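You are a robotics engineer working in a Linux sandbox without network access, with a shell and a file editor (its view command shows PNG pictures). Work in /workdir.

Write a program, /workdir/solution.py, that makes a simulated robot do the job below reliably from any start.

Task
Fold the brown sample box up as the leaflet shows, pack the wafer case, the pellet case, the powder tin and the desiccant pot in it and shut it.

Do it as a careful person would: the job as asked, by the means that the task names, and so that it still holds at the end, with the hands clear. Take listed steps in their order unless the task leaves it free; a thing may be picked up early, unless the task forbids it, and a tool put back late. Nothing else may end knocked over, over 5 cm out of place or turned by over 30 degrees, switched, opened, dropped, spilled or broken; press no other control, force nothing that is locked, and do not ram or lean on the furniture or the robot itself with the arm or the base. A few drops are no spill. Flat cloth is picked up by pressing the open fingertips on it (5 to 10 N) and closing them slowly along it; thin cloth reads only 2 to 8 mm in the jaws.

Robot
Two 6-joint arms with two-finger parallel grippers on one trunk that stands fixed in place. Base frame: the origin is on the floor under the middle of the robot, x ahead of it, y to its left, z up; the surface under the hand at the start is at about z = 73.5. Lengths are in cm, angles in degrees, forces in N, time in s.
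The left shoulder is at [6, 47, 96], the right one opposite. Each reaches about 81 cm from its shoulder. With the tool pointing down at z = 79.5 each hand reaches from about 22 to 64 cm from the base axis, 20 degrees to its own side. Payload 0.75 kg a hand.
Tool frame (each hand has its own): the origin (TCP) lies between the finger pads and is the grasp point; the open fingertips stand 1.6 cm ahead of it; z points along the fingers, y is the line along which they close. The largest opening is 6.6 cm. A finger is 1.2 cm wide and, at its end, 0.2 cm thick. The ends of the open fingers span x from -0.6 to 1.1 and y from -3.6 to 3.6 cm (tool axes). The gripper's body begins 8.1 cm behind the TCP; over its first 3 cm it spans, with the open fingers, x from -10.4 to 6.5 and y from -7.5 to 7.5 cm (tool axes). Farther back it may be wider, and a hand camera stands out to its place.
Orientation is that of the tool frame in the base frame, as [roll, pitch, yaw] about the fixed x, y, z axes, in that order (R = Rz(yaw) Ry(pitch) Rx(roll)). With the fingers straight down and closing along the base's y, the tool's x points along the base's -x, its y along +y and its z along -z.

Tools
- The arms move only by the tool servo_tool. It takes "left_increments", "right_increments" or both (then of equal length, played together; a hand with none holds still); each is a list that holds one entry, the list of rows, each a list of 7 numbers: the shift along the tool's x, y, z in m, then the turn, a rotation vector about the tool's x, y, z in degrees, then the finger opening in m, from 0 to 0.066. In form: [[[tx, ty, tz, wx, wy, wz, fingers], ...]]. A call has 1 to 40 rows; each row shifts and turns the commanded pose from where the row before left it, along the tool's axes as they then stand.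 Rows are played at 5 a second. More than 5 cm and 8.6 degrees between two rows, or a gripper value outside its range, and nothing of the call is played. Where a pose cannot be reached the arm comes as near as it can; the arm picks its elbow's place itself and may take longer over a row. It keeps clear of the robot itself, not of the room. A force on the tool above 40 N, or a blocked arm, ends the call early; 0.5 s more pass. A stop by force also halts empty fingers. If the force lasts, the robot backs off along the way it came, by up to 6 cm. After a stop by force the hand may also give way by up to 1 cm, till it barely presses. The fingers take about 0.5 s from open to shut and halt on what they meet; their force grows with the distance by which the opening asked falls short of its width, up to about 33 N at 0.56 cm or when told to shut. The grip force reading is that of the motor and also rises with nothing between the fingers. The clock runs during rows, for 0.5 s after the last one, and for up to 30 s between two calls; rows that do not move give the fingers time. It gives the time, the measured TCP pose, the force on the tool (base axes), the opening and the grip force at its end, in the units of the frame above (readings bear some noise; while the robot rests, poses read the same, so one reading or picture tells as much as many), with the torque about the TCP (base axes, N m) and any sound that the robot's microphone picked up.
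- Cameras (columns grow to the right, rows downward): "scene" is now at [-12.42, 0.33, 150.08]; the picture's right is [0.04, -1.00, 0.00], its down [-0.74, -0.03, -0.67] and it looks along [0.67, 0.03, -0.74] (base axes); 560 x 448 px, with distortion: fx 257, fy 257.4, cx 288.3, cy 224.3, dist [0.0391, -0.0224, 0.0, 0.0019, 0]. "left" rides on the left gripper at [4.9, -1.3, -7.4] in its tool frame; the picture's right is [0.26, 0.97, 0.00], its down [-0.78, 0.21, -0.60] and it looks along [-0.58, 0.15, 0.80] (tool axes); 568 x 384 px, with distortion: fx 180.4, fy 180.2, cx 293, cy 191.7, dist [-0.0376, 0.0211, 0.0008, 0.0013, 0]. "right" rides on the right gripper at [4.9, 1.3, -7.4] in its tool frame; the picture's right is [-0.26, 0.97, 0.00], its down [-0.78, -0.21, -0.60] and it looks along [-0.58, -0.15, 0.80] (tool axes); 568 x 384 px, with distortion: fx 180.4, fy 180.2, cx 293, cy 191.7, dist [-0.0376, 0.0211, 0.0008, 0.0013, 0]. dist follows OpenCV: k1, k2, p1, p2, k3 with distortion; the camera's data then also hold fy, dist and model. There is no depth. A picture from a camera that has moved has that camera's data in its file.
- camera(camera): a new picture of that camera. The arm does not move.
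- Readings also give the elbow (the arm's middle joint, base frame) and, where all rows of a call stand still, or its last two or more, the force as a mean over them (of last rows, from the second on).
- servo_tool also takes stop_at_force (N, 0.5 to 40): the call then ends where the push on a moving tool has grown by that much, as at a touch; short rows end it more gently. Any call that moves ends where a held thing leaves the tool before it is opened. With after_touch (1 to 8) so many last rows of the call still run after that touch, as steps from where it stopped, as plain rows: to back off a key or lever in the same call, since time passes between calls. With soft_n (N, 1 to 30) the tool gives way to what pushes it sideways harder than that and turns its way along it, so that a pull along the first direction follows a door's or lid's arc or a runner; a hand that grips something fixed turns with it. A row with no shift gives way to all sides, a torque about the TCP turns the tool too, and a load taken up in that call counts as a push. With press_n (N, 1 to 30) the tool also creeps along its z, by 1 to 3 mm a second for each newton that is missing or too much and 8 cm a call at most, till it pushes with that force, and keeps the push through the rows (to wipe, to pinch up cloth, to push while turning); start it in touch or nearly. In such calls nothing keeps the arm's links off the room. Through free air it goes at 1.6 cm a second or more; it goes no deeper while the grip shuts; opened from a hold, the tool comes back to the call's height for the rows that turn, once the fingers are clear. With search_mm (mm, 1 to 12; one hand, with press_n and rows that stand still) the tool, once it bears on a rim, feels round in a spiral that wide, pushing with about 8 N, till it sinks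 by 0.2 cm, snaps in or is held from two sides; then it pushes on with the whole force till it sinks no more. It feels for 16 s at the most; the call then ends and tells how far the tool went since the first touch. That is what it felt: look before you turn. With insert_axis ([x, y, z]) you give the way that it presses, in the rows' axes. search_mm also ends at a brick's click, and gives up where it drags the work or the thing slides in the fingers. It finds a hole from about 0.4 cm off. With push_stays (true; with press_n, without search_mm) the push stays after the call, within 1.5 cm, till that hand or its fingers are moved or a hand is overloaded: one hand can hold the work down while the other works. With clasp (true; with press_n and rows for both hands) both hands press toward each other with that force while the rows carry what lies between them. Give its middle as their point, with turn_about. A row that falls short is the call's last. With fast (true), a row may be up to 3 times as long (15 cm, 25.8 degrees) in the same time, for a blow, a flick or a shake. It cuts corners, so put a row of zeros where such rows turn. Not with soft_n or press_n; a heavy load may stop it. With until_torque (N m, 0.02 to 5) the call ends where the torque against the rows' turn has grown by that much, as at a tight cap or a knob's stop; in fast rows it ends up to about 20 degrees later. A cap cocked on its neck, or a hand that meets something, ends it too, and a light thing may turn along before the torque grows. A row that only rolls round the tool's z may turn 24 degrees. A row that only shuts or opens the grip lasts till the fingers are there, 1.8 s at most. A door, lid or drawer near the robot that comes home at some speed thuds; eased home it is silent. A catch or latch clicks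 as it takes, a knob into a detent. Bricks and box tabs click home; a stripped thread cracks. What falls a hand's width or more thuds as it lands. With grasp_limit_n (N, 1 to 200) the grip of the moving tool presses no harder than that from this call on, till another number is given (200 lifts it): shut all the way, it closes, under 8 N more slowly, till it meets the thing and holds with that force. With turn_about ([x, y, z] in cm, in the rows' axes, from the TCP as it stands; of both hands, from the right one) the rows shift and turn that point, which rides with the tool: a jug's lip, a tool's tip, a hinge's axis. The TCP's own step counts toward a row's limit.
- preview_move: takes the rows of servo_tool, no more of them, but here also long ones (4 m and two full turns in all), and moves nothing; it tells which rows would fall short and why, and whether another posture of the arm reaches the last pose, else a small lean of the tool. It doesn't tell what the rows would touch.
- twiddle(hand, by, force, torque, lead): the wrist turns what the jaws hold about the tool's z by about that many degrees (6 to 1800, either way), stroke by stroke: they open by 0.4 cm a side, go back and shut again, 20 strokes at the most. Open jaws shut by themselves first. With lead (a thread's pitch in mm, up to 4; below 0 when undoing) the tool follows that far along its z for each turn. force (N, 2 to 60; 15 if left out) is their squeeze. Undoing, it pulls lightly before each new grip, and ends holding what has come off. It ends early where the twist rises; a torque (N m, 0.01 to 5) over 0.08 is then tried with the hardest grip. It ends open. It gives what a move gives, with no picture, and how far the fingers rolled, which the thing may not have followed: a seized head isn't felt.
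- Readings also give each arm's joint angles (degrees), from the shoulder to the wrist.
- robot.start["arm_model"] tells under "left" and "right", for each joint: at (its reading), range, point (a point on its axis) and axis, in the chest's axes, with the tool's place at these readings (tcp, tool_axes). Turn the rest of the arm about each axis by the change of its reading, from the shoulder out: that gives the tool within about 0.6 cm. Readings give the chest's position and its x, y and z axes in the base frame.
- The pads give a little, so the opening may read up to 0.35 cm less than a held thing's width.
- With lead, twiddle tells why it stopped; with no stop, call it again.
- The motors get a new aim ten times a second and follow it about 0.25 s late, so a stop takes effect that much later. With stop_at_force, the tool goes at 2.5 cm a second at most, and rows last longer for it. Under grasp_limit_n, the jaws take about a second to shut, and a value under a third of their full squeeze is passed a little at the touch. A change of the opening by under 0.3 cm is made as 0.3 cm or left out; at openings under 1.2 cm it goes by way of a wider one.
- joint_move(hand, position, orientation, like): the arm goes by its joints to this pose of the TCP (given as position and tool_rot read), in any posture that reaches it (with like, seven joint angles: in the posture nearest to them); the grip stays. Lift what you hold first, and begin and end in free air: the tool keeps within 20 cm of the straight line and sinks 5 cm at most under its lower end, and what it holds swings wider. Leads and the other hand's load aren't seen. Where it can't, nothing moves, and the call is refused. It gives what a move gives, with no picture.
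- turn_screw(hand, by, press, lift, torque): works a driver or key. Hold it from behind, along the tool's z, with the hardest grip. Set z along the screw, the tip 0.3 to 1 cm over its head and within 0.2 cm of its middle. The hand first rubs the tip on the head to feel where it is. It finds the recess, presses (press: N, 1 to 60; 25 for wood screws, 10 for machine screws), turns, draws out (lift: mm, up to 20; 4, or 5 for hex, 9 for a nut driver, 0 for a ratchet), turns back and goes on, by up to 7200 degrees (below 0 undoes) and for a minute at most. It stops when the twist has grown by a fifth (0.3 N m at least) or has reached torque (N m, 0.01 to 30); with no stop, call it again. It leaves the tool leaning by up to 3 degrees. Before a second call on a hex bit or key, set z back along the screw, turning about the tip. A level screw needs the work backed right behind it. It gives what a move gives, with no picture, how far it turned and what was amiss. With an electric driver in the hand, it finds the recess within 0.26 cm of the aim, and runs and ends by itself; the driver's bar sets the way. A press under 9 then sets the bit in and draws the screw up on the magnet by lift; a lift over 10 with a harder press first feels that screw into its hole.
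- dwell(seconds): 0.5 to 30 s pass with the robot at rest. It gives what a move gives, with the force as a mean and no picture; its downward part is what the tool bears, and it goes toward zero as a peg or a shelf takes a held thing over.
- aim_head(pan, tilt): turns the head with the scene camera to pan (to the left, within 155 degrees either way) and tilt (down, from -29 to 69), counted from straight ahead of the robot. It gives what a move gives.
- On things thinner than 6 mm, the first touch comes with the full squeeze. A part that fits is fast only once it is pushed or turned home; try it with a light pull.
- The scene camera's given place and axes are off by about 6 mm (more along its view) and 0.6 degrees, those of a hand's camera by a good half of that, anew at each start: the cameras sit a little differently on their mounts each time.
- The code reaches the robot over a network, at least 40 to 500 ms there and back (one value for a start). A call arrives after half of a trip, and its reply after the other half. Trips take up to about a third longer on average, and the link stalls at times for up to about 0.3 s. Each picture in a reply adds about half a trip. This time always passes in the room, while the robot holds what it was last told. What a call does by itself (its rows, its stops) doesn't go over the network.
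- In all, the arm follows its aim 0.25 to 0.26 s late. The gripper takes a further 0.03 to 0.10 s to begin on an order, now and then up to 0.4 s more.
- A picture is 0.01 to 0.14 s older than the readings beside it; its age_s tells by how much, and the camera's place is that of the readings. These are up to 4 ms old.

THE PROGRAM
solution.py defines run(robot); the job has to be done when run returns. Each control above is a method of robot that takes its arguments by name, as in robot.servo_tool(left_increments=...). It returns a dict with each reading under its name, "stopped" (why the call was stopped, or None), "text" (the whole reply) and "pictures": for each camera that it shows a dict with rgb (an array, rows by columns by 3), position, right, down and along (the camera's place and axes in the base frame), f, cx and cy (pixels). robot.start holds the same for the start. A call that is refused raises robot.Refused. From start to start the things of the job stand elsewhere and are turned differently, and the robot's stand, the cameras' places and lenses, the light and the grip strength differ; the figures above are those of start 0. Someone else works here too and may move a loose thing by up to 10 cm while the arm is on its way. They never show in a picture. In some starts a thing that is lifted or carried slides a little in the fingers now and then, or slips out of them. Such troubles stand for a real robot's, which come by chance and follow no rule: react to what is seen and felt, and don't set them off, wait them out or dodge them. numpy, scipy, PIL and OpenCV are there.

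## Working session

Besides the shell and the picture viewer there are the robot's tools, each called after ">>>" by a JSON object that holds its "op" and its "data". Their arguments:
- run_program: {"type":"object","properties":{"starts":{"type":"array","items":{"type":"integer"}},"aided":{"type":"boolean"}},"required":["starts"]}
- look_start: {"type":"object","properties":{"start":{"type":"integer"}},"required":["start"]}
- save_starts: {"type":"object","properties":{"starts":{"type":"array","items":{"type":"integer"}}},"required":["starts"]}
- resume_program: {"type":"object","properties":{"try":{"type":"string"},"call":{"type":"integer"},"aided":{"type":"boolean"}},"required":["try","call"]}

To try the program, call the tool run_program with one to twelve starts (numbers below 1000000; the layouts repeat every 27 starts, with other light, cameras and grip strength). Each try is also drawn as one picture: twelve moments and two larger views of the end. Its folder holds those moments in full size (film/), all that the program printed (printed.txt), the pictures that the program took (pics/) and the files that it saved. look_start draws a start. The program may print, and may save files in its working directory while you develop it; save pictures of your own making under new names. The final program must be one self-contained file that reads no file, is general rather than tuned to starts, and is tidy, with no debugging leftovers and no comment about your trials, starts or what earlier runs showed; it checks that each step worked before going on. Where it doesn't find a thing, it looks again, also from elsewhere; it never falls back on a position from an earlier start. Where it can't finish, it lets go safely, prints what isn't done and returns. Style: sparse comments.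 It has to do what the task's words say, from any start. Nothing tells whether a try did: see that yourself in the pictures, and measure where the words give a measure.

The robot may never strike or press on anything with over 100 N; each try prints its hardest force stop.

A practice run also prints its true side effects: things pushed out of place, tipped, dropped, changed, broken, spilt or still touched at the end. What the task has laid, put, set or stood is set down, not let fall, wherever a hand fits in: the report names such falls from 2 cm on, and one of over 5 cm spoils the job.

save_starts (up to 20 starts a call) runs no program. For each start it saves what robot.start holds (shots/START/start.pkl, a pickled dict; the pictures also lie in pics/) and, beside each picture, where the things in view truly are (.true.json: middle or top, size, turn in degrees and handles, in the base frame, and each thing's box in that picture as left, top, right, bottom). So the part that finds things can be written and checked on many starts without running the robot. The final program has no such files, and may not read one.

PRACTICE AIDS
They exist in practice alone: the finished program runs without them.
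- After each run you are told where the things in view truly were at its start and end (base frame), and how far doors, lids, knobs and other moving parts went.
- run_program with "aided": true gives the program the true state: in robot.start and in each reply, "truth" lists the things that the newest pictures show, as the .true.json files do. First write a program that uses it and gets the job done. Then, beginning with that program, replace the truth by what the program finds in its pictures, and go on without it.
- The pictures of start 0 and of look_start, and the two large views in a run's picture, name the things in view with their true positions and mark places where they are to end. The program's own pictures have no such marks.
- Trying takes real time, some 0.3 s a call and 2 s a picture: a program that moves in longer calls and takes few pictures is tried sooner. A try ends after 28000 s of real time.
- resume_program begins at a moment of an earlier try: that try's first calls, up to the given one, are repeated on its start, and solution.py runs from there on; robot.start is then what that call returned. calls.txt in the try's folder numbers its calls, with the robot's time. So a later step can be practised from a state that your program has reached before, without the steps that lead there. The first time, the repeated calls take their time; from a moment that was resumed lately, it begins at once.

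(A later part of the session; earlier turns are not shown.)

```bash
cd /workdir && sed -n 1,400p job.py
```

```text
# ---------------------------------------------------------------- at the table

# For the calibration: how far the camera swings outward, the hand tilts back and outward, and its height.
SURVEY = ((20, 0, 10, 16), (0, -5, 35, 8), (-15, 25, 5, 7), (45, -15, -5, 9),
          (90, 25, 10, 7), (100, -22, 28, 8), (80, 0, 0, 11), (30, 10, 25, 6))
NAMES = {-1: 'near ', 1: 'far '}


def anywhere(name, low=.1, high=110):
    return [{name: a} for a in np.arange(low, high, 9)]


class Bench:
    """The hands, the eyes and the box. The `fore` hand works at the box's front, the `aft` hand at its lid."""

    def __init__(self, robot):
        self.robot, self.body = robot, Body(robot)
        self.eyes, self.move = Eyes(self.body), self.body.move
        self.box, self.doubts = None, []

    def axes(self):
        return self.box.axes.T[:2]

    def across(self, arm, lean=0., tilt=0.):
        """Hand axes that close across the box and lean to the arm's own end of it."""
        U, V = self.axes()
        return hand(U, tilt, V if arm is self.aft else -V, lean)

    def along(self, arm, tilt):
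        """Hand axes that close along the box and tilt to the arm's own end of it."""
        U, V = self.axes()
        return hand(V if arm is self.aft else -V, tilt, -U, 0)

    def handy(self, v, span):
        """The u, within `span`, at which the arms reach the box best at v."""
        return np.clip(42 - self.box.at(0, v)[0], -span, span)

    def rise(self, arm, height):
        p = arm.aimed()[0]
        return [Way(rows=2)] * bool(arm.push.any()) + [Way([p[0], p[1], max(p[2], TABLE + height)], give=35)]

    def withdraw(self, arm):
        """Takes a hand up and to its own end of the box."""
        v = -12 if arm is self.fore else 30 if self.box.angle['front'] > 78 else 24
        spot = self.box.at(self.handy(v, 3) - 2, v, 12)
        return arm, self.rise(arm, 11) + [Way(spot, self.along(arm, 22), step=4.5, give=35)]

    def part(self):
        self.move(self.withdraw(self.fore), self.withdraw(self.aft))
        self.body.settle()

    def aside(self):
        self.move(*[(arm, self.rise(arm, 14) + [Way([32, arm.shoulder[1], 96], DOWN, 6.6, step=4.5, give=30)])
                    for arm in self.body.arms])
        self.body.settle()

    def let_go(self):
        """Eases off, opens the fingers and backs out along them."""
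        plans = []
        for arm in self.body.arms:
            p, R = arm.aimed()
            back = 7 * R[:, 2] * (p[2] < TABLE + 20)
            plans.append((arm, [Way(rows=2), Way(gap=arm.opening + 1.5, rows=2), Way(p - back, step=2, give=40)]))
        self.move(*plans)

    def scenes(self):
        """Pictures of the table with the hands aside: straight on, then with the head turned to either side."""
        self.aside()
        yield self.eyes.take(self.eyes.head)[0]
        pan, tilt = self.robot.start['head pan, tilt']
        for swing in 20, -20:
            self.body.call('aim_head', pan=pan + swing, tilt=tilt)
            view = self.eyes.take(self.eyes.head)[0]
            self.body.call('aim_head', pan=pan, tilt=tilt)
            yield view

    def find_box(self):
        for scene in self.scenes():
            if self.box and self.eyes.follow(self.box, [scene], self.doubts, .8):
                return scene
            found = self.eyes.search(scene, *((self.box.angle, [self.box.lid]) if self.box else ()))
            if self.eyes.follow(found, [scene], self.doubts):
                self.box = found
                self.fore, self.aft = (self.body.right, self.body.left)[::found.lid]
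                return scene
        raise Failed('the box is not to be seen')

    def look(self, expected=()):
        self.box.angle.update(expected)
        if not self.eyes.follow(self.box, self.eyes.take(*self.eyes.holders), self.doubts):
            raise Failed('the box is not where it was')
        return self.box.angle

    def survey(self, swing, back, out, height):
        plans = []
        for arm, v in (self.fore, -9), (self.aft, 21):
            R = turn([arm.sign * out, -back, 0]) @ rz(arm.sign * swing) @ DOWN
            sight = R @ [-.25, 0, 1]
            best = self.box.at(self.handy(v, 6), v) + sight / sight[2] * height
            for p in np.linspace(best, [40, -28 * arm.sign, best[2]], 11):
                if arm.reach(p, R, give=0) is not None:
                    break
            plans.append((arm, [Way(p, R, 6.6, step=4.5)]))
        self.move(*plans)
        return self.eyes.take(*self.body.arms)

    def calibrate(self):
        """Learns where the hands and cameras truly are, from many views of the flat blank."""
        self.find_box()
        before = self.box.corners()
        views = [view for pose in SURVEY for view in self.survey(*pose)]
        views.append(self.find_box())
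        if np.abs(self.box.corners() - before).max() > .4:
            return False
        share = self.eyes.fit(self.box, views, (4, 3, 2, 1.2, .7, .4, .25, .25), learn=True)
        for arm in self.body.arms:
            self.eyes.sight_fingers(arm, [view for view in views if view.holder is arm])
        self.edge = bare_table(views[-1])[2]
        return share > .8

    def place(self, work):
        """Where the box lies best within both arms' reach for a piece of work."""
        x, y, yaw = {'near side': (np.clip(self.edge + 15.5, 43, 48), -3, 0),
                     'walls': (41.5, -6.2, -5),
                     'far wing': (41.5, -12.5, 8),
                     'near wing': (np.clip(self.edge + 14.3, 44, 47.3), -16.5, 0),
                     'packing': (42, -4, 0)}[work]
        return Box(x, y * self.box.lid, yaw * self.box.lid, self.box.lid)

    def prop(self, arm, u, v, tilt, force=18):
        """Bears down on the card with shut fingers."""
        at = self.box.at
        return arm, self.rise(arm, 9) + [Way(at(u, v, 9), self.along(arm, tilt), 0, give=30), Way(at(u, v, 1.5), give=30),
                                         Way(at(u, v, CARD + .1), step=.5), Way(push=-force * UP, rows=4)]

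    def shift(self, work, within=1.):
        """Slides the box to its place under two fingertips."""
        goal = self.place(work)
        for _ in range(4):
            if max(np.linalg.norm(goal.at(0, v) - self.box.at(0, v)) for v in (-8, 22)) < within:
                return
            holds = [(arm, self.handy(v, 4), v) for arm, v in ((self.fore, -1 if self.box.angle['front'] else -10.5),
                                                               (self.aft, 20))]
            self.move(*[self.prop(arm, u, v, 17, 10) for arm, u, v in holds])
            boxes = [Box(*pose, goal.lid) for pose in np.linspace(self.box.pose, goal.pose, 6)]
            plans = []
            for arm, u, v in holds:
                path = [box.at(u, v, CARD + .1) for box in boxes]
                pull = path[-1] - path[0]
                push = 5 * pull / max(np.linalg.norm(pull), 1) - 10 * UP
                plans.append((arm, [Way(p, self.along(arm, 17), push=push, rows=2, give=30) for p in path] +
                              [Way(push=push, rows=2)]))
            self.move(*plans)
            self.box.pose = goal.pose.copy()
            self.part()
            self.look()


# ---------------------------------------------------------------- folding

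CREASE = 3.8e-4     # N m per degree and cm
FRONT = [dict(front=f, top=t, inner=i) for f, t, i in (
    (.1, .1, .1), (.1, 2, 6), (20, 4, 7), (35, 5, 7), (37, 33, 6), (45, 45, 25), (50, 45, 60), (90, 88, 92))]
LID = [dict(back=b, lid=a) for b, a in (
    (.1, .1), (10, 1), (19, 2), (32, 3), (45, 4), (46, 25), (46, 46), (65, 55), (80, 65), (88, 80), (90, 90))]


def rest(angle):
    """The angle that a crease springs back to."""
    return .555 * angle - 4.2


class Folding(Bench):
    def pinch_up(self, arm, hinge, out, side, length):
        """Starts a flat flap: one finger stands beside its crease, the other lifts it by its edge."""
        hinge, out, side = self.box.at(*hinge), self.box.axes @ [*out, 0], self.box.axes @ [*side, 0]
        gap, press = min(6.6, length + 2.2), -22 * UP - 3 * out
        R = hand(out, 4.5, side, 0)
        outer, edge = finger(R, out, gap), hinge + length * out
        foot = edge - (gap + .25) * out + CARD * UP
        self.move((arm, self.rise(arm, 7) + [
            Way(edge + .9 * out + 7 * UP, R, gap, point=outer), Way(edge + .9 * out + 1.2 * UP, point=outer),
            Way(edge + .9 * out, push=-2 * UP, step=.5, point=outer),
            Way(edge - .25 * out, push=-2 * UP - 3 * out, step=.4, point=outer), Way(push=press, rows=4)]))
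        ways = []
        for tilt in 3, 1.9, .8, -.3, -1.4:
            gap -= .32
            inner = finger(R, -out, max(gap, length + .8))
            ways += [Way(foot, hand(out, tilt, side, 0), gap, press, point=inner), Way(push=press, point=inner)]
        self.move((arm, ways), grasp_limit_n=7)
        self.move((arm, [Way(foot, hand(out, -22, side, 0), push=press, rows=6, point=inner)]))
        self.move((arm, [Way(push=press / 4, rows=2, point=inner), Way(gap=length + 1.4, point=inner),
                         Way(foot + .7 * UP + .4 * out, point=inner),
                         Way(edge + .8 * out + 3.8 * UP, rows=2, point=finger(R, out, length + 1.4))]))

    def sweep(self, arm, name, hinge, out, side, length, width, top, early, late):
        """Goes under a started flap and bends it over to `top` degrees; `early` and `late` are tilt and lean."""
        hinge, out, side = self.box.at(*hinge), self.box.axes @ [*out, 0], self.box.axes @ [*side, 0]
        R, S = (hand(out, tilt, side, lean) for tilt, lean in (early, late))
        raised = self.box.angle[name] > 40
        gap = 0 if raised else 4
        outer, edge, low = finger(R, out, gap), hinge + length * out, .45 * sin(early[1]) * UP

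        def arc(a, R=None, step=.8, effort=1., r=length - 1.1):
            normal = cos(a) * UP - sin(a) * out
            force = effort * CREASE * width * (a - rest(a) + 8.4) / (r if a > 70 else length) * 100
            return Way(hinge + .12 * UP + r * (cos(a) * out + sin(a) * UP) - .12 * normal + low * abs(cos(a)), R,
                       push=force * normal, step=step, point=outer)
        ways = [Way(edge + 1.2 * out + 2.5 * UP, R, gap, point=outer), Way(edge + 1.2 * out + UP, point=outer)]
        if not raised:
            ways += [Way(edge + 1.2 * out + low, push=-UP, step=.5, point=outer),
                     Way(edge - .7 * out + low, push=-UP - 1.5 * out, step=.5, point=outer), arc(15, step=.5, r=length - .9)]
        ways += [arc(35, step=.6), arc(60, S, .6)] + [arc(a) for a in np.linspace(60, top, 7)[1:]] + [arc(top)]
        self.move((arm, ways), grasp_limit_n=200)
        back = [arc(a, step=1.5, effort=k) for a, k in zip(np.linspace(top, rest(top) - 25, 5)[1:], (.6, .3, 0, 0))]
        self.move((arm, back + [Way(back[-1].p + 5 * UP, point=outer)]))

    def fold_flap(self, arm, name, prop, pinch_at, hinge, out, side, length, width, top, early, late):
        """Starts a flap if it lies flat, then bends it far enough over to stand by itself."""
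        for _ in range(2):
            if self.box.angle[name] < 5:
                self.pinch_up(arm, pinch_at, out, side, length)
                self.part()
                self.look({name: 12})
        A = self.box.axes
        over = self.box.at(*np.add(hinge, np.multiply(out, length + 1)), 7)
        self.move((arm, [Way(over, hand(A @ [*out, 0], early[0], A @ [*side, 0], early[1]))]))
        self.move(self.prop(self.aft if arm is self.fore else self.fore, *prop))
        self.sweep(arm, name, hinge, out, side, length, width, top, early, late)
        self.move(self.withdraw(arm))
        self.part()
        return self.look({name: rest(top)})[name]

    def fold_side(self, s):
        name = NAMES[s] + 'side'
        self.doubts = [anywhere(name)] + [anywhere(NAMES[s] + ear, -36.1, 10) for ear in ('front ear', 'back ear')]
        self.shift('walls' if s > 0 else 'near side')
        tilts = ((22, 28), (10, 25)) if s > 0 else ((26, 5), (5, 15))
        return self.fold_flap(self.fore, name, (-2 * s, 5, 35), (8.1 * s, -5.5), (8.1 * s, -4.5), (s, 0), (0, -1),
                              4.85, 17, 158, *tilts) > 68

    def fold_wing(self, s):
        name = NAMES[s] + 'wing'
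        self.doubts = [anywhere(name)]
        self.shift(name)
        tilts = ((22, 28), (10, 28)) if s > 0 else ((26, 10), (8, 20))
        return self.fold_flap(self.aft, name, (-2.5 * s, 16.5, 22, 22), (7.75 * s, 23), (7.75 * s, 23), (s, 0), (0, 1),
                              3.95, 13, 178, *tilts) > 88 - 2 * self.tries

    def fold_lid_flap(self):
        """Leaves the flap short of square, so that its spring holds the lid shut."""
        self.doubts = [anywhere('flap')]
        self.shift('near wing', 2)
        return self.fold_flap(self.aft, 'flap', (0, 15, 22, 22), (-3, 26.7), (-3, 26.7), (0, 1), (-1, 0),
                              3.98, 6, 110, (30, 0), (28, 0)) > 46

    def fold_ear(self, arm, s, top=170):
        end, name = (1, NAMES[s] + 'back ear') if arm is self.aft else (-1, NAMES[s] + 'front ear')
        side = {NAMES[s] + 'side': max(self.box.angle[NAMES[s] + 'side'], 80)}
        start = 50 if self.box.angle[name] > 70 else -60

        def spot(a):
            return self.box.on(name, [s * 11.1, end * 11.4, -.5], **side, **{name: a})
        ways = self.rise(arm, 8) + [Way(spot(start) + 5 * UP, self.across(arm, 30, -15 if s > 0 else 0), 0),
                                    Way(spot(start), step=1.5)]
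        self.move((arm, ways + [Way(spot(a), step=1.2) for a in np.arange(top, start, -21)[::-1]]))
        self.move((arm, [Way(spot(a), step=2) for a in np.linspace(150, 65, 5)] + [Way(spot(65) + 5 * UP)]))
        self.box.angle[name] = 84

    def nudge(self, s):
        """Takes up the slack that folding the ears has left in a side's crease."""
        name = NAMES[s] + 'side'

        def spot(a):
            return self.box.on(name, [s * 12, -4.5, -.4], **{name: a})
        self.move((self.fore, self.rise(self.fore, 8) + [
            Way(spot(50) + 4 * UP, self.across(self.fore, 25, -10 * s), 0), Way(spot(50), step=1.5), Way(spot(75)),
            Way(spot(97), step=.6), Way(spot(60), step=1), Way(spot(60) + 5 * UP)]))

    def fold_ears(self, which):
        names = {s: NAMES[s] + which + ' ear' for s in (1, -1)}
        self.doubts = [anywhere(name, -36.1, 60) for name in names.values()]
        self.shift('walls', 2)
        back = which == 'back'
        self.move(self.prop(self.fore, 0, -5, 35) if back else self.prop(self.aft, 0, 3.3, 35))
        for s, name in names.items():
            if self.box.angle[name] < 60:
                self.fold_ear(self.aft if back else self.fore, s)
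                if not back:
                    self.nudge(s)
        self.part()
        angle = self.look()
        return min(angle[name] for name in names.values()) >= 60

    def brace(self):
        """Clamps the near side and bears down, which holds the box and stops the front wall."""
        arm, at = self.aft, self.box.at
        self.move((arm, self.rise(arm, 9) + [
            Way(at(-10, 2, 8), self.across(arm, 32, -15), 5), Way(at(-8.9, 1, 2.8), step=1.5),
            Way(at(-8.4, .5, 1.3), gap=3, rows=2), Way(gap=0, rows=6), Way(rows=2),
            Way(at(-8.2, .5, .6), push=-18 * UP, rows=4)]), grasp_limit_n=25)

    def stand_side(self):
        self.move((self.aft, [Way(self.box.at(-8.1, .5, .6), self.across(self.aft, 32, 1), push=self.aft.push, rows=6)]))

    def on_wall(self, front, top, inner, tilt, gap, force, towards=1, r=3.4, clear=0., step=.8):
        """A fingertip on the outer face of the inner wall, r from its crease."""
        V, R, a = self.axes()[1], self.along(self.fore, tilt), front + top + inner
        return Way(self.box.on('inner', [3.5, -13.2 - r, -.25 - clear], front=front, top=top, inner=inner), R, gap,
                   force * (cos(a) * UP + sin(a) * V), step=step, point=finger(R, towards * V, gap))

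    def raise_front(self):
        """Lifts the front wall by the inner wall's edge, and creases the wall's top."""
        arm, at, V = self.fore, self.box.at, self.axes()[1]
        R = self.along(arm, 32)
        outer = finger(R, -V, 4)

        def push(*a, **k):
            return self.on_wall(*a, towards=-1, r=3.6, **k)
        self.move((arm, [Way(at(3.5, -19.5, 8), R, 4, point=outer), Way(at(3.5, -19.5, 1), point=outer),
                         Way(at(3.5, -19.5), push=-UP, step=.5, point=outer),
                         Way(at(3.5, -17.2), push=V - UP, step=.5, point=outer), push(8, 3, 5, 32, 4, 1),
                         push(25, 6, 7, 32, 4, 1), push(50, 9, 10, 32, 4, 1.5), push(78, 10, 11, 32, 4, 2)]),
                  grasp_limit_n=200)
        self.stand_side()
        self.move((arm, [push(90, 22, 19, 32, 2, 4), push(90, 45, 20, 28, 1, 5)]))
        self.move((arm, [push(90, 63, 20, 22, 1, 5), push(88, 84, 22, 15, 1, 6)]))
        self.move((arm, [push(88, 60, 12, 22, 1, 1, step=1.2), push(80, 45, 8, 32, 1, 0, step=1.2),
                         push(45, 42, 6, 40, 1, 0, clear=1, step=1.5), Way(at(3.5, -17, 7))]))

    def roll_front(self):
        """Rolls the inner wall over the ears and down, till the fingers are astride the double wall."""
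        arm, rolled = self.fore, self.box.angle['inner']

        def push(front, top, inner, *a, **k):
            return self.on_wall(front, top, max(inner, rolled), *a, **k)
        self.move((arm, [push(40, 30, 10, 42, 4.5, 0, clear=2, step=2), push(47, 40, 10, 42, 4.5, 0),
                         push(70, 50, 12, 40, 5, 2), push(88, 55, 15, 32, 6, 4)]), grasp_limit_n=200)
        for way in push(88, 80, 20, 20, 6, 6), push(85, 90, 35, 10, 5, 7), push(87, 90, 58, 3, 3.2, 7):
            self.move((arm, [way]))

    def seat_front(self):
        """Squeezes the double wall and presses it down till its tabs click into their slots."""
        arm, at, V, heard = self.fore, self.box.at, self.axes()[1], self.body.clicks
        self.move((arm, [Way(at(3.5, -7.33, 1.3), self.along(arm, 0), 1.8, 2 * V, rows=3, step=1.5)]))
        for _ in range(3):
            self.move((arm, [Way(gap=0, push=2 * V, rows=3), Way(at(3.5, -7.33, 1.7), push=2 * V + 3 * UP, rows=3),
                             Way(push=2 * V + 3 * UP, rows=2)]), grasp_limit_n=200)
            self.move((arm, [Way(at(3.5, -7.33, .8), push=2 * V - 22 * UP, rows=6), Way(push=2 * V - 22 * UP)]),
                      grasp_limit_n=14)
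            if self.body.clicks >= heard + 2:
                break
        self.move((arm, [Way(push=-4 * UP, rows=2), Way(gap=3, rows=4), Way(at(3.5, -7.33, 8))]))

    def locked(self):
        angle = self.box.angle
        return angle['front'] > 78 and angle['top'] + angle['inner'] > 150

    def lock_front(self):
        arm, locked = self.fore, self.locked()
        self.doubts = [FRONT]
        if not self.box.angle['front']:
            self.shift('walls', 1.5)
        self.move((arm, [Way(self.box.at(0, -17, 10), self.along(arm, 4), 6.6)]))
        self.brace()
        if self.box.angle['top'] < 20:
            if self.box.angle['front'] < 12:
                self.pinch_up(arm, (0, -13.2), (0, -1), (-1, 0), 4.6)
                self.move(self.withdraw(arm))
                self.look(FRONT[1])
            self.raise_front()
            if self.look(FRONT[4])['front'] < 25:
                return False
        else:
            self.stand_side()
        if locked:
            self.move((arm, [Way(self.box.at(3.5, -7.33, 9), self.along(arm, 0), 2.6), Way(self.box.at(3.5, -7.33, 3), step=1)]))
        else:
            self.move((arm, [Way(self.box.at(3.5, -19, 7), self.along(arm, 40))]))
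            self.roll_front()
        self.seat_front()
        if self.body.clicks:
            self.move((arm, [Way(self.box.at(1.5, -7.15, 7), self.across(arm, 3), 5), Way(self.box.at(1.5, -7.15, 5), step=.5),
                             Way(push=-24 * UP, rows=6), Way(push=-24 * UP, rows=2)]))
        self.move(self.withdraw(arm))
        self.move((self.aft, [Way(rows=2), Way(gap=3, rows=2), Way(self.box.at(-8.1, 3, 9))]))
        self.part()
        self.look({**FRONT[-1], 'near side': 88, 'far side': 88})
        return self.locked() and (self.body.clicks >= 2 or locked)

    def lean_on_ridge(self):
        at, V = self.box.at, self.axes()[1]
        self.move((self.fore, self.rise(self.fore, 8) + [
            Way(at(0, -7, 7.5), self.along(self.fore, 46), 0), Way(at(0, -6.5, 6), step=1), Way(at(0, -6.5, 5.1), step=.4),
            Way(push=2 * V - 16 * UP, rows=4)]))

    def tuck_ears(self):
        """Bends the back ears square, now that the sides are firm, to make way for the back wall."""
```

```bash
cd /workdir && sed -n 400,740p job.py
```

```text
        """Bends the back ears square, now that the sides are firm, to make way for the back wall."""
        self.doubts = []
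        if not self.box.angle['back']:
            self.shift('packing')
        self.lean_on_ridge()
        for s in 1, -1:
            self.fold_ear(self.aft, s, 173)
        self.part()
        self.look()
        return True

    def on_lid(self, back, lid, tilt, gap, r, force, clear=0., step=1.2):
        """The lower fingertip on the outer face of the lid, r from its crease."""
        V, R, a = self.axes()[1], self.along(self.aft, tilt), back + lid
        return Way(self.box.on('lid', [-2, 12.4 + r, -.25 - clear], back=back, lid=lid), R, gap,
                   force * (cos(a) * UP - sin(a) * V), step=step, point=finger(R, V, gap))

    def lift_lid(self):
        """Lifts the lid by its near wing, so that it stays off the table."""
        arm, V = self.aft, self.axes()[1]

        def spot(a):
            return self.box.on('near wing', [-9.4, 21.5, 0], back=.78 * a, lid=.22 * a, **{'near wing': 93})
        self.move((arm, [Way(spot(0) + 8 * UP, self.across(arm, 10, 4), 3), Way(spot(0), step=1.5), Way(gap=0, rows=4), Way(rows=2)] +
                   [Way(spot(a), self.across(arm, 10 - a / 2, 4), push=1.5 * UP, step=1) for a in (10, 25, 40, 52)]),
                  grasp_limit_n=8)
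        self.move((arm, [Way(spot(22), self.across(arm, 0, 4), step=1.5), Way(gap=3, rows=2), Way(spot(22) + 7 * UP - 2 * V),
                         Way(self.box.at(0, 31, 15), self.along(arm, 30))]))

    def raise_back(self):
        at, V, fore, aft, push = self.box.at, self.axes()[1], self.fore, self.aft, self.on_lid
        self.doubts = [LID]
        self.move((fore, [Way(at(0, -7.33, 9), self.along(fore, -3), 2.6), Way(at(0, -7.33, 3.6), step=1.5), Way(gap=0, rows=4),
                          Way(rows=2), Way(push=3 * V - 15 * UP, rows=4)]), grasp_limit_n=30)
        if self.box.angle['back'] < 8:
            self.lift_lid()
            self.look(LID[2])
        if self.box.angle['back'] >= 8:
            self.move((aft, [Way(self.box.at(0, 33, 12), self.along(aft, 35), 6.6), push(2, 0, 42, 6.6, 19, 0, step=3),
                             push(2, 0, 42, 6.6, 12.6, 0, step=2)] +
                       [push(*a, 42, 6.6, 12.6, 1) for a in ((8, 3), (20, 6), (35, 10), (55, 12), (75, 13), (89, 16))]),
                      grasp_limit_n=200)
            self.move((aft, [push(70, 12, 40, 6.6, 13, 0, step=2), push(45, 6, 40, 6.6, 13, 0, step=2),
                             push(38, 4, 40, 6.6, 13, 0, 1.5, 2), Way(self.box.at(-2, 29, 10))]))
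            self.box.angle.update(LID[4])
        self.move((fore, [Way(rows=2), Way(gap=2.6, rows=2)]))
        self.part()
        return self.look()['back'] > 35

    def astride(self, lid, flap, r, force, gap=None, tilt=None, clear=0., step=1.):
        """One fingertip on the lid, r from its crease, the other on the flap."""
        V = self.axes()[1]
        top = self.box.on('lid', [1.5, 12.4 + r, -.15], back=89, lid=lid)
        span = top - self.box.on('flap', [1.5, 29.5, -.15], back=89, lid=lid, flap=flap)
        gap = np.linalg.norm(span) if gap is None else gap
        R = self.along(self.fore, atan2(span[2], span @ V) if tilt is None else tilt)
        return Way(top + clear * (UP - V / 7), R, gap, force[0] * V - force[1] * UP, step=step, point=finger(R, V, gap))

    def swing_lid(self):
        """The aft hand swings the lid over and hands it to the fore hand, which bends the flap in."""
        at, V, fore, aft, push, pinch = self.box.at, self.axes()[1], self.fore, self.aft, self.on_lid, self.astride
        self.lean_on_ridge()
        self.move((aft, [Way(at(-2, 29, 10), self.along(aft, 40), 6.6), push(38, 4, 40, 6.6, 13, 0, 1.5, 2.5)] +
                   [push(*a, 1.5) for a in ((50, 8, 42, 6.6, 12.5), (70, 12, 46, 6.6, 12.5), (89, 18, 54, 6.6, 12.2),
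                                            (90, 38, 57, 6.6, 11.5), (90, 46, 57, 0, 10.5))]))
        self.move((fore, [Way(rows=2), Way(at(0, -11, 8)), Way(at(1.5, -12, 16), self.along(fore, 20)),
                          pinch(55, 73, 12.3, (0, 0), 6.6, 12, 4, 2.5)]))
        self.move((aft, [push(90, 55, 55, 0, 10.3, 1.8)]))
        self.move((fore, [pinch(55, 73, 12.3, (0, 1), 6.6, 12), pinch(64, 73, 12.3, (0, 1.5), 6.6, 12)]))
        self.move((aft, [push(90, 55, 55, 0, 9, 0, 1.5), Way(at(1.5, 11, 9), self.along(aft, 40), step=2),
                         Way(at(1.5, 10, 3.6), step=2), Way(at(1.5, 8.1, 3.6), push=-V, step=.5)]))
        self.move((fore, [pinch(64, 60, 12.2, (0, 1.5)), pinch(65, 85, 12, (1.5, 2), step=.3),
                          pinch(67, 110, 11.8, (2, 3), step=.25)]),
                  (aft, [Way(push=-V, rows=3), Way(at(1.5, 8.1, 3.6), push=-2 * V, rows=5)]), grasp_limit_n=200)
        self.move((fore, [pinch(80, 110, 11.6, (2, 3), step=.5)]))
        self.move((fore, [pinch(82, 90, 11.6, (1, 3), 4.2, 18), pinch(84, 90, 11.6, (0, 4), 4.2, 0)]))

    def shut_lid(self):
        self.doubts, press = [LID], self.astride
        if self.box.angle['back'] + self.box.angle['lid'] < 155:
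            self.swing_lid()
        else:
            self.move((self.fore, [press(84, 90, 11.6, (0, 0), 3.4, 0, 4, 3)]))
        self.move((self.fore, [press(85, 90, 11.6, (0, 4), 3.4, 0), press(91, 90, 11.6, (0, 8), 3.4, 0, step=.4),
                               press(91, 90, 11.6, (0, 8), 3.4, 0)]))
        self.move((self.fore, [Way(rows=2), Way(self.box.at(0, -10, 13))]), (self.aft, [Way(rows=2), Way(self.box.at(0, 16, 11))]))
        self.part()
        angle = self.look({**LID[-1], 'flap': 85})
        return angle['back'] + angle['lid'] > 175 - self.tries


# ---------------------------------------------------------------- packing

GRIP = TIP - [0, 0, .7]
SLOTS = ((-2.8, 3.7), (3.2, 3.7), (-2.8, -2.3), (3.2, -2.3))


class Packing(Bench):
    def __init__(self, robot):
        super().__init__(robot)
        self.spots, self.yaws, self.packed = {}, {}, {}
        self.mistaken = {name: [] for name in THINGS}

    def sight(self, view, name, centre, half, least, scale=.1):
        """Looks for a thing in a picture, and notes where it is."""
        others = [spot for other, spot in self.spots.items() if other != name]
        score, spot, yaw = find_thing(view, self.box, name, centre, half, others + self.mistaken[name], scale)
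        if score > least:
            self.spots[name], self.yaws[name] = spot, yaw
        return score > least

    def sweeps(self):
        """Pictures of the table from the hands, and the point that each one is aimed at."""
        for arm in self.body.arms:
            for x, y in (36, 55), (48, 42), (36, 26), (45, 8):
                spot = np.array([x, -arm.sign * y, TABLE + 16])
                self.move((arm, [Way(spot, rz(atan2(*(spot - arm.shoulder)[1::-1])) @ DOWN, 6.6, step=4.5, give=30)]))
                yield self.eyes.take(arm)[0], spot + [5, 0, 0]
            self.aside()

    def take_stock(self, scene):
        """Finds the things that are still to pack."""
        self.table = bare_table(scene)
        missing = [name for name in THINGS if name not in self.packed]
        for name in missing:
            self.spots.pop(name, None)
        for view in itertools.chain([scene], itertools.islice(self.scenes(), 1, None)):
            missing = [name for name in missing if not self.sight(view, name, (51, 2), (24, 62), .42, .2)]
            if not missing:
                return
        for view, centre in self.sweeps():
            missing = [name for name in missing if not self.sight(view, name, centre, (18, 14), .48)]
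            if not missing:
                return self.aside()
        raise Failed('the %s is not to be seen' % missing[0])

    def grip(self, name, arm, leans):
        """The handiest hand axes that take a thing by its width, or by either side if there is a choice of leans."""
        spot, (length, width) = self.spots[name], THINGS[name][:2]
        home = atan2(*(arm.shoulder - spot)[1::-1])
        step = 30 if not width else 90 if length == width or len(leans) > 1 else 180
        walls = [p for p in self.box.rim() if p[2] > TABLE + 1]
        grips = []
        for lean in leans:
            for swing in wrap(np.arange(0, 360, step) + (self.yaws[name] - home if width else 0)):
                side, across = rz(home + swing).T[:2]
                R = hand(across, 0, side, lean)
                if abs(swing) < 95 and arm.reach(self.hold(spot, R) - .3 * (UP + side), R, GRIP, 0) is not None:
                    tips = spot + np.outer([-4, 4], across)
                    room = min([np.linalg.norm((tips - p)[:, :2], axis=1).min() - 3 * (n in THINGS)
                                for n, p in [*self.spots.items(), *enumerate(walls)] if n != name], default=9)
                    grips.append((abs(swing) / 60 + lean / 10 + 3 * max(1.5 - room, 0), R))
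        return min(grips, key=lambda g: g[0])[1] if grips else None

    @staticmethod
    def hold(spot, R):
        """Where the grip goes for a thing that stands on the table."""
        return np.array([spot[0], spot[1], TABLE + 1.15 + .45 * np.hypot(*R[:2, 2])])

    def lean(self, arm):
        return 18 if arm is self.aft else 10

    def plan(self, name, packing):
        """The arm and hand axes to take a thing with, and whether it can go into the box like that."""
        arms = self.body.arms[::1 if sum(p[1] > self.spots[name][1] for p in self.spots.values()) < 2 else -1]
        for arm in arms:
            for direct, leans in (True, [self.lean(arm)]), (False, range(5, 41, 5)):
                R = self.grip(name, arm, leans) if packing or not direct else None
                if R is not None:
                    return arm, R, direct
        raise Failed('the %s is out of reach' % name)

    def approach(self, name, packing):
        """Hovers over a thing till the hand's own picture has it where it was thought to be."""
        last = None
        for _ in range(4):
            arm, R, direct = self.plan(name, packing)
            if last not in (None, arm):
                self.aside()
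            spot, yaw, last = self.spots[name], self.yaws[name], arm
            self.move((arm, self.rise(arm, 10) + [Way(self.hold(spot, R) + 9 * UP, R, 6.6, step=4.5, point=GRIP),
                                                  Way(self.hold(spot, R) + 6.5 * UP, point=GRIP)]))
            view = self.eyes.take(arm)[0]
            if not (self.sight(view, name, spot, (12, 12), .45) or self.sight(view, name, spot, (3, 3), .33)):
                self.mistaken[name] = self.mistaken[name][-1:] + [spot]
                raise Failed('the %s is not where it was' % name)
            plan = self.plan(name, packing)
            if plan[0] is arm and np.linalg.norm(self.spots[name] - spot) < 1.5 and np.linalg.norm(rotvec(plan[1] @ R.T)) < 25:
                break
        self.mistaken[name] = []
        return plan

    def holds(self, arm, name):
        return any(size and abs(arm.opening + .15 - size) < .55 for size in THINGS[name][:2])

    def carry(self, name, arm, R, goal, S, height):
        """Takes a thing up and sets it down at `goal`, turned to the hand axes S; it goes low but for the last stretch."""
        def way(p=None, R=None, **options):
            return Way(p, R, point=GRIP, give=6, **options)

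        def set_down(p):
            self.move((arm, [way(p + UP, step=1.5), way(p, push=-3 * UP, step=.4), way(push=-3 * UP)]))
            held = self.holds(arm, name)
            self.move((arm, [way(gap=arm.opening + .8, rows=2), Way(p + 7 * UP, step=1.5, point=GRIP)]))
            return held
        start = self.hold(self.spots[name], R)
        self.move((arm, [way(start + 3 * UP, R, step=2), way(start, step=1), way(),
                         way(gap=(THINGS[name][1] or THINGS[name][0]) - 1.5, rows=4), way(rows=2)]), grasp_limit_n=12)
        if not self.holds(arm, name):
            raise Failed('the fingers missed the %s' % name)
        path = np.linspace(start, goal, 25)
        walls = np.array([p for p in self.box.rim() if p[2] > TABLE + 1] + [[0, 0, 0]])
        near = np.linalg.norm((path[:, None] - walls)[..., :2], axis=2).min(1) < 9
        climb = max(near.argmax() - 2, 0) if near.any() else 24
        half = turn(rotvec(S @ R.T) * climb / 24) @ R
        try:
            self.move((arm, [way(start + 3.2 * UP, step=2), way(path[climb] + 3.2 * UP, half),
                             way(path[climb] + height * UP), way(goal + height * UP, S)]))
        except Failed:
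            if arm.grip > 3 and self.holds(arm, name) and not near.all():
                self.move((arm, [Way(arm.aimed(GRIP)[0] + 2 * UP, point=GRIP), Way(start + height * UP, R, point=GRIP)]))
                set_down(start)
            raise
        if not self.holds(arm, name) or not set_down(goal):
            raise Failed('the %s slipped' % name)
        self.spots[name] = np.array([goal[0], goal[1], self.spots[name][2]])

    def clearance(self, spots):
        """How far spots lie outside all that the box and the fingers are yet to pass over."""
        boxes = [self.box]
        if not self.box.angle['front']:
            boxes += [self.place('near side'), self.place('walls')]
        corners = np.vstack([box.corners() for box in boxes] + [self.place('packing').corners()] +
                            [self.place('walls').at(3.5, -22)] * (not self.locked()))
        hull = ConvexHull(corners[:, :2]).equations
        return (np.asarray(spots)[..., :2] @ hull[:, :2].T + hull[:, 2]).max(-1)

    def park(self, name, arm, R):
        """Moves a thing to a bare spot that is out of the way and within easy reach."""
        spots, room, _ = self.table
        spot, reach = self.spots[name], np.linalg.norm((spots - arm.shoulder)[:, :2], axis=1)
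        others = [np.linalg.norm((spots - p)[:, :2], axis=1) for other, p in self.spots.items() if other != name]
        lack = np.maximum([7 - self.clearance(spots), 6 - room, 10 - np.min(others, 0), reach - 48, 30 - reach,
                           35 - spots[:, 0]], 0).sum(0)
        goal = spots[(30 * lack + np.linalg.norm((spots - spot)[:, :2], axis=1)).argmin()]
        S = rz(wrap(atan2(*(arm.shoulder - goal)[1::-1]) - atan2(R[1, 0], R[0, 0]))) @ R
        self.carry(name, arm, R, self.hold(goal, R), S, 7.5 if self.box.angle['near side'] else 3.2)

    def make_room(self):
        """Clears the things out of the box's way."""
        for _ in range(8):
            self.take_stock(self.find_box())
            crowding = [name for name in THINGS if name not in self.packed and not self.inside(name)
                        and self.clearance(self.spots[name]) < 4.5]
            if not crowding:
                return True
            name = max(crowding, key=lambda name: self.clearance(self.spots[name]))
            arm, R, _ = self.approach(name, False)
            self.park(name, arm, R)

    def inside(self, name):
        u, v, _ = (self.spots[name] - self.box.at(0, 0)) @ self.box.axes
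        return self.locked() and abs(u) < 6.5 and abs(v) < 6

    def pack(self, name):
        self.doubts = []
        if not self.inside(name):
            arm, R, direct = self.approach(name, True)
            if not direct:
                self.park(name, arm, R)
                return False
            wide = (THINGS[name][1] or THINGS[name][0]) > 4
            slot = min(set(SLOTS) - set(self.packed.values()),
                       key=lambda s: 2 * ((s[1] > 0) != (arm is self.aft)) + ((s[0] < 0) != wide))
            self.move(self.withdraw(self.aft if arm is self.fore else self.fore))
            self.carry(name, arm, R, self.hold(self.box.at(*slot), R) + CARD * UP, self.across(arm, self.lean(arm)), 7)
        else:
            slot = min(set(SLOTS) - set(self.packed.values()), key=lambda s: np.linalg.norm(self.box.at(*s) - self.spots[name]))
        self.move(*[(arm, self.rise(arm, 10) + [Way(self.box.at(-2, v, 10), self.along(arm, 22), 6.6)])
                    for arm, v in ((self.fore, -10), (self.aft, 12))])
        views = self.eyes.take(*self.eyes.holders)
        self.eyes.follow(self.box, views)
        if any(self.sight(view, name, self.spots[name], (3, 3), .33) for view in views) and self.inside(name):
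            self.packed[name] = slot
            return True
        raise Failed('the %s is not in the box' % name)


# ---------------------------------------------------------------- the job

class Job(Folding, Packing):
    def regroup(self, step):
        """Gets clear after a mishap, and sees afresh how things stand."""
        self.let_go()
        if step not in (self.calibrate, self.make_room):
            self.make_room()
            self.part()
            self.look()

    def until(self, step, *arguments):
        """Repeats a step till its own check is met."""
        upset = False
        for self.tries in range(6):
            try:
                if upset:
                    self.regroup(step)
                upset = False
                if step(*arguments):
                    return True
            except Failed as trouble:
                upset = True
                print('Trying again:', trouble)
        return False

    def ready(self):
        self.part()
        return bool(self.look())

    def run(self):
        steps = [('find the blank', self.calibrate), ('make room', self.make_room), ('get ready', self.ready),
                 ('fold the near side up', self.fold_side, -1), ('fold the far side up', self.fold_side, 1),
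                 ('fold the back ears in', self.fold_ears, 'back'), ('fold the front ears in', self.fold_ears, 'front'),
                 ('lock the front wall', self.lock_front),
                 ('fold the far wing up', self.fold_wing, 1), ('fold the near wing up', self.fold_wing, -1),
                 ('fold the flap up', self.fold_lid_flap), ('square the back ears', self.tuck_ears),
                 *[('pack the ' + name, self.pack, name)
                   for name in ('wafer case', 'pellet case', 'powder tin', 'desiccant pot')],
                 ('raise the back wall', self.raise_back), ('shut the lid', self.shut_lid)]
        while steps and self.until(*steps[0][1:]):
            steps.pop(0)
        try:
            if steps:
                self.let_go()
            self.aside()
        except Failed as trouble:
            steps.append(('take the hands away (%s)' % trouble,))
        print('Not done: ' + '; '.join(step[0] for step in steps) if steps else 'The box is folded, packed and shut.')


def run(robot):
    Job(robot).run()
```

```bash
cd /workdir && cat dev2.py mk2.py sim2.py sl.sh
```

```text
# ---- dev helpers
import pickle,os,base64,time,traceback
np.set_printoptions(precision=2, suppress=True, linewidth=200)
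STD = ('time','left_','right_','chest','head pan','left joints','right joints')
TRUTH={}; STATE=dict(n=0,t=0,local=False,J=None)
def say(*a):
    with open('log.txt','a') as f: print(*a,file=f)
def short(n): return n.replace('near ','n').replace('far ','f').replace('front ear','FE').replace('back ear','BE').replace('side','S').replace('wing','W')
def true_angles():
    lid=STATE['J'].box.lid; out={}
    for n in CREASES:
        w=n.split(); k=' '.join(w[1:]) if len(w)>1 else n
        r='brown sample box '+((('left ','right ')[(w[0]=='far')==(lid>0)]) if len(w)>1 else '')+{'front':'front wall','top':'wall top','inner':'inner wall','back':'back wall','flap':'lid flap','wing':'lid wing'}.get(k,k)
        if r in TRUTH: out[n]=TRUTH[r]['now']
    return out
def grab(o):
    for t in o.get('truth') or []: TRUTH[t['name']]=dict(t,t=STATE['n'])
_call=Body.call
def call(self,control,**k):
    STATE['n']+=1; o=_call(self,control,**k); grab(o); STATE['t']=o['time']
    ex=' | '.join(l for l in o['text'].split('\n') if l.strip() and not l.startswith(STD))[:170]
    if ex and control!='joint_move': say('#',STATE['n'],o['time'],ex)
    for a in self.arms:
        if a.name+'_increments' in k:
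            p,R=a.aimed(); b=STATE['J'].box
            say(' .',STATE['n'],'%.1f'%o['time'],a.name[0],'aim',(p-b.at(0,0))@b.axes if b else p,'err',(a.tip()-p)@(b.axes if b else np.eye(3)),'push',a.push.round(0),'F',a.force.round(0),'gap',a.opening,a.grip)
    if STATE['J'].box and TRUTH:
        A=true_angles(); L=STATE.get('A',{}); ch=['%s=%.0f'%(short(n),a) for n,a in A.items() if abs(a-L.get(n,0))>2.5]
        if ch: say(' :',STATE['n'],*ch); STATE['A']={**L,**{n:a for n,a in A.items() if abs(a-L.get(n,0))>2.5}}
    return o
Body.call=call
def _take(self,*holders):
    out=[]
    for h in holders:
        STATE['n']+=1; o=self.robot.camera(camera=h.name); out.append(View(o['pictures'][h.name],h)); grab(o); b=STATE['J'].box
        if not STATE['local']:
            with open('views.pkl','ab') as f: pickle.dump(dict(name=h.name,n=STATE['n'],q=h.q,error=h.error,truth=list(TRUTH.values()),gap=getattr(h,'opening',0),box=b and (b.pose,b.lid,dict(b.angle)),doubts=STATE['J'].doubts),f)
    return out
Eyes.take=_take
_fit=Eyes.fit
def fit(self,*a,**k): STATE['share']=s=_fit(self,*a,**k); return s
Eyes.fit=fit
_follow=Eyes.follow
def follow(self,box,views,*a,**k):
    ok=_follow(self,box,views,*a,**k); t=TRUTH.get('brown sample box'); J=STATE['J']
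    if t and J.box:
        A=true_angles(); d=box.pose-[*t['centre'][:2],t['yaw']]; d[2]=(d[2]+90)%180-90
        say('LOOK',STATE['n'],len(views),'%.2f'%STATE['share'],box.pose.round(1),'d',d.round(1),*['%s=%.0f/%.0f'%(short(n),box.angle[n],A[n]) for n in A if abs(box.angle[n]-A[n])>4 or any(n in s[0] for s in J.doubts)])
    else: say('LOOK',STATE['n'],len(views),'%.2f'%STATE['share'],box.pose.round(1),*['%s=%.0f'%(short(n),box.angle[n]) for n in CREASES if any(n in s[0] for s in J.doubts)])
    return ok
Eyes.follow=follow
_find=find_thing
def find_thing(view,box,name,*a,**k):
    s,p,yaw=r=_find(view,box,name,*a,**k); t=TRUTH.get(name)
    say('FIND' if view.q is not None else ' find',STATE['n'],name[:3],'%.2f'%s,p if p is None else p[:2].round(1),*(['d',(p-t['centre']).round(1)] if t and p is not None else []))
    return r
def logged(name):
    f=getattr(Job,name)
    def g(self,*a,**k):
        say('STEP',name,*[x for x in a if isinstance(x,(str,int))],'call',STATE['n'],'t',STATE['t'])
        try: r=f(self,*a,**k)
        except Failed as e: say('FAIL',name,str(e)[:110]); raise
        if r is False: say('FAIL',name,'check')
        return r
    g.__name__=name; setattr(Job,name,g)
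for n in'calibrate make_room fold_side fold_ears lock_front fold_wing fold_lid_flap tuck_ears pack park raise_back shut_lid regroup'.split(): logged(n)
_until=Job.until
def until(self,step,*a):
    k=(step.__name__,*a)
    if STATE.get('skip') and k!=STATE['skip']: return True
    STATE['skip']=None
    if STOP and k==STOP: raise SystemExit
    if not STATE['local']:
        with open('stages.pkl','ab') as f: pickle.dump(dict(stage=k,n=STATE['n'],arms=[vars(x) for x in self.body.arms],clicks=self.body.clicks,head=self.eyes.head.error,box=self.box and vars(self.box),
            job={x:v for x,v in vars(self).items() if x in('doubts','edge','spots','yaws','packed','mistaken')},table=getattr(self,'table',None) and self.table[1].astype(np.float16),truth=TRUTH,tilt=self.robot.start.get('head pan, tilt')),f)
    return _until(self,step,*a)
Job.until=until
def run(robot):
    STATE['local']=robot.local is True; J=STATE['J']=Job(robot); grab(robot.start)
    if STATE['local']:
        def cheated(name,state):
            f=getattr(Job,name)
            def g(self,*a):
                if name!='roll_front': f(self,*a)
                else: self.move((self.fore,[Way(self.box.at(3.5,-7.33,12),self.along(self.fore,0),3)]))
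                for k,v in state.items(): robot.cheat(k,v)
                robot.plastic()
            setattr(Job,name,g)
        cheated('roll_front',{'near side':90,'far side':90,'near front ear':90,'far front ear':90,'front':90,'top':90,'inner':90})
    if RESUME:
        import zlib; st=pickle.loads(zlib.decompress(base64.b64decode(RESUME))); STATE.update(skip=st['stage'],n=st['n']); TRUTH.update(st['truth'])
        for a,v in zip(J.body.arms,st['arms']): vars(a).update(v)
        J.body.clicks=st['clicks']; J.eyes.head.error=st['head']; vars(J).update(st['job']); b=st['box']; J.box=Box(*b['pose'],b['lid'],b['angle']); J.fore,J.aft=(J.body.right,J.body.left)[::J.box.lid]
        x,y=np.meshgrid(np.arange(-27,27.1,.5)+45,np.arange(-72,72.1,.5),indexing='ij'); J.table=(np.stack([x,y,0*x+TABLE],-1).reshape(-1,3),st['table'],J.edge)
    try: J.run()
    except SystemExit: pass
    except Exception: say('CRASH',traceback.format_exc()[-900:]); print('CRASH')
    if J.box and TRUTH: say('END',STATE['t'],*['%s=%.0f'%(short(n),a) for n,a in true_angles().items()],*['%s%s'%(n[:3],((np.array(TRUTH[n]['centre'])-J.box.at(0,0))@J.box.axes).round(1)) for n in THINGS if n in TRUTH])
"""mk2.py [RUN STAGE] ; env STOP=stage ; 'clean' builds without dev"""
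import sys,pickle,base64,glob,py_compile,os,zlib
src=''.join(open('/workdir/'+f).read() for f in('core.py','geo.py','eye.py','job.py')); res=None
def key(s): return tuple(int(x) if x.lstrip('-').isdigit() else x for x in s.split(',')) if s else None
if len(sys.argv)>2:
    run=glob.glob('/workdir/runs/'+sys.argv[1]+'*')[0]
    with open(run+'/stages.pkl','rb') as f:
        while True:
            st=pickle.load(f)
            if st['stage']==key(sys.argv[2]): break
    res=base64.b64encode(zlib.compress(pickle.dumps(st))); print('resume',run,'call',st['n'])
if sys.argv[1:]!=['clean']: src+=open('/workdir/dev2.py').read()+'\nRESUME=%r\nSTOP=%r\n'%(res,key(os.environ.get('STOP')))
open('/workdir/solution.py','w').write(src); py_compile.compile('/workdir/solution.py',doraise=True)
"""end-to-end local test with synthetic pictures: sim2.py LAYOUT"""
exec(open('/workdir/sim.py').read().split("if __name__")[0].replace(
 '<geom name="leaflet" type="box" pos=".68 0 .86" size=".01 .22 .125"','<geom name="leaflet" type="box" pos="{edge/100+.355+.054} 0 .868" euler="0 22 0" size=".002 .22 .143"').replace('<freejoint/>','<joint type="free" armature="3e-5" damping="1e-4"/>').replace(
 ' mass=".03" friction=".5"',' contype="2" conaffinity="4" mass=".03" friction=".5"').replace(' density="220"',' contype="5" density="220"').replace('priority="2" friction','contype="5" priority="2" friction').replace(
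 '<geom name="plate"','<geom type="plane" size="1 1 1" pos="0 0 .735" contype="0" conaffinity="2"/><geom name="plate"'))
COL={'wafer case':((.2,.2,.22),(.3,.3,.32)),'pellet case':((.15,.3,.7),(.3,.5,.9)),'powder tin':((.6,.6,.6),(1.03,1.03,1.03)),'desiccant pot':((.85,.4,.2),(1.05,.65,.45))}
class Sim2(Sim):
    def __init__(s,n):
        os.environ['EDGE']='33.3' if n in(12,19,23) else '28.5'; s.edge=float(os.environ['EDGE'])
        T={t['name']:t for f in('scene','left','right') for t in json.load(open(f'/workdir/shots/{n}/pics/000_{f}.true.json'))['things']}
        load=json.load; json.load=lambda f:{'things':list(T.values())}; Sim.__init__(s,n); json.load=load
        s.mount={}; s.heard=False
        for a,A in s.arm.items():
            c=s.start['pictures'][a]; p,R=A.chain(A.q)[:2]; s.mount[a]=R.T@(c['position']-p),R.T@np.array([c[k] for k in('right','down','along')]).T
        s.V={}; m=s.m
            S=m.geom_size[g]; t=m.geom_type[g]; i=m.geom_dataid[g]
            if not m.geom_contype[g] or m.geom(g).name=='table': continue
            if t==7: V=m.mesh_vert[m.mesh_vertadr[i]:m.mesh_vertadr[i]+m.mesh_vertnum[i]]
            elif t==6: V=np.array([[a,b,c] for a in(-1,1) for b in(-1,1) for c in(-1,1)])*S
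            else: V=np.array([[S[0]*cos(a),S[0]*sin(a),c*S[1]] for a in range(0,360,15 if t==5 else 60) for c in(-1,1)])
            s.V[g]=V*100
    def reply(s,txt=''):
        if s.locked and not s.heard: s.heard=True; txt+='\nheard: click, click\n'
        o=Sim.reply(s,txt); o['truth']=s.truth(); return o
    def joint_move(s,hand,position,orientation,like):
        S=s.cmd[hand]; S[0]=np.array(position); S[1]=Rotation.from_euler('xyz',orientation,degrees=True).as_matrix()
        return s.servo_tool(**{hand+'_increments':[[[0,0,0,0,0,0,float(np.clip(s.d.ctrl[6 if hand=='left' else 13]*2,0,.066))]]]})
    def camera(s,camera):
        m,d=s.m,s.d; c=dict(s.start['pictures'][camera]); c['dist']=np.zeros(5); c['fy']=c['f']; h,w=c['rgb'].shape[:2]
        if camera!='scene':
            b=d.body(camera+'hand'); R=b.xmat.reshape(3,3); c['position']=b.xpos*100+R@s.mount[camera][0]; A=R@s.mount[camera][1]
        else: A=np.array([c[k] for k in('right','down','along')]).T
        A=Rotation.from_matrix(A).as_matrix(); c['right'],c['down'],c['along']=A.T; eye=c['position']; im=np.full((h,w,3),105,np.uint8)
        def paint(P,col):
            X=(P-eye)@A; f=X[:,2]>1
            if not f.any(): return
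            X=np.vstack([X[f]]+[a+(b-a)*(1-a[2])/(b[2]-a[2]) for a in X[f] for b in X[~f]])
            px=X[:,:2]/X[:,2:]*c['f']+[c['cx'],c['cy']]
            cv2.fillConvexPoly(big,cv2.convexHull((((px+.5)*3-.5)*4).clip(-4e5,4e5).astype(np.int32)),tuple(float(x)*200 for x in col),8,2)
        big=cv2.resize(im,None,fx=3,fy=3); paint(np.array([[x,y,TABLE] for x in(s.edge,120) for y in(-60,90)]),(1,1,1)); G=[]
        for g,V in s.V.items():
            P=V@d.geom_xmat[g].reshape(3,3).T+d.geom_xpos[g]*100; n=m.geom(g).name
            if n.startswith(camera) and 'finger' not in n: continue
            G.append((-1e3 if P[:,2].max()<TABLE+.6 else -np.linalg.norm(P.mean(0)-eye),g,n,P,V))
        for _,g,n,P,V in sorted(G,key=lambda x:x[:2]):
            if n in COL:
                paint(P,COL[n][0]); top=P[V[:,2]>0]; paint(top,COL[n][1]); paint((top-top.mean(0))*.6+top.mean(0),(1,1,1))
            else: paint(P,(.15,.15,.15) if n.startswith(('left ','right ','plate')) else (.85,.8,.73) if n=='leaflet' else (.9,.75,.55))
        c['rgb']=cv2.resize(big,(w,h),interpolation=cv2.INTER_AREA); s.last=c['rgb']
        return {'pictures':{camera:c},'truth':s.truth()}
if __name__=='__main__':
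    n=int(sys.argv[1]); src=os.path.abspath('solution.py'); D='/tmp/m%d'%n; os.makedirs(D,exist_ok=True); os.chdir(D); os.system('rm -f log.* views.pkl')
    S=Sim2(n); import time; t=time.time()
    runpy.run_path(src)['run'](S); print('END',n,'%.0f'%S.d.time,'%.0f'%(time.time()-t))
#!/bin/bash
# sl.sh FILE [pattern] [width]
grep -aE "${2:-^(STEP|FAIL|END|CRASH|#|Trace)}" $1 | sed 's/  */ /g; s/\[ /[/g; s/ \]/]/g' | cut -c1-${3:-130}
```

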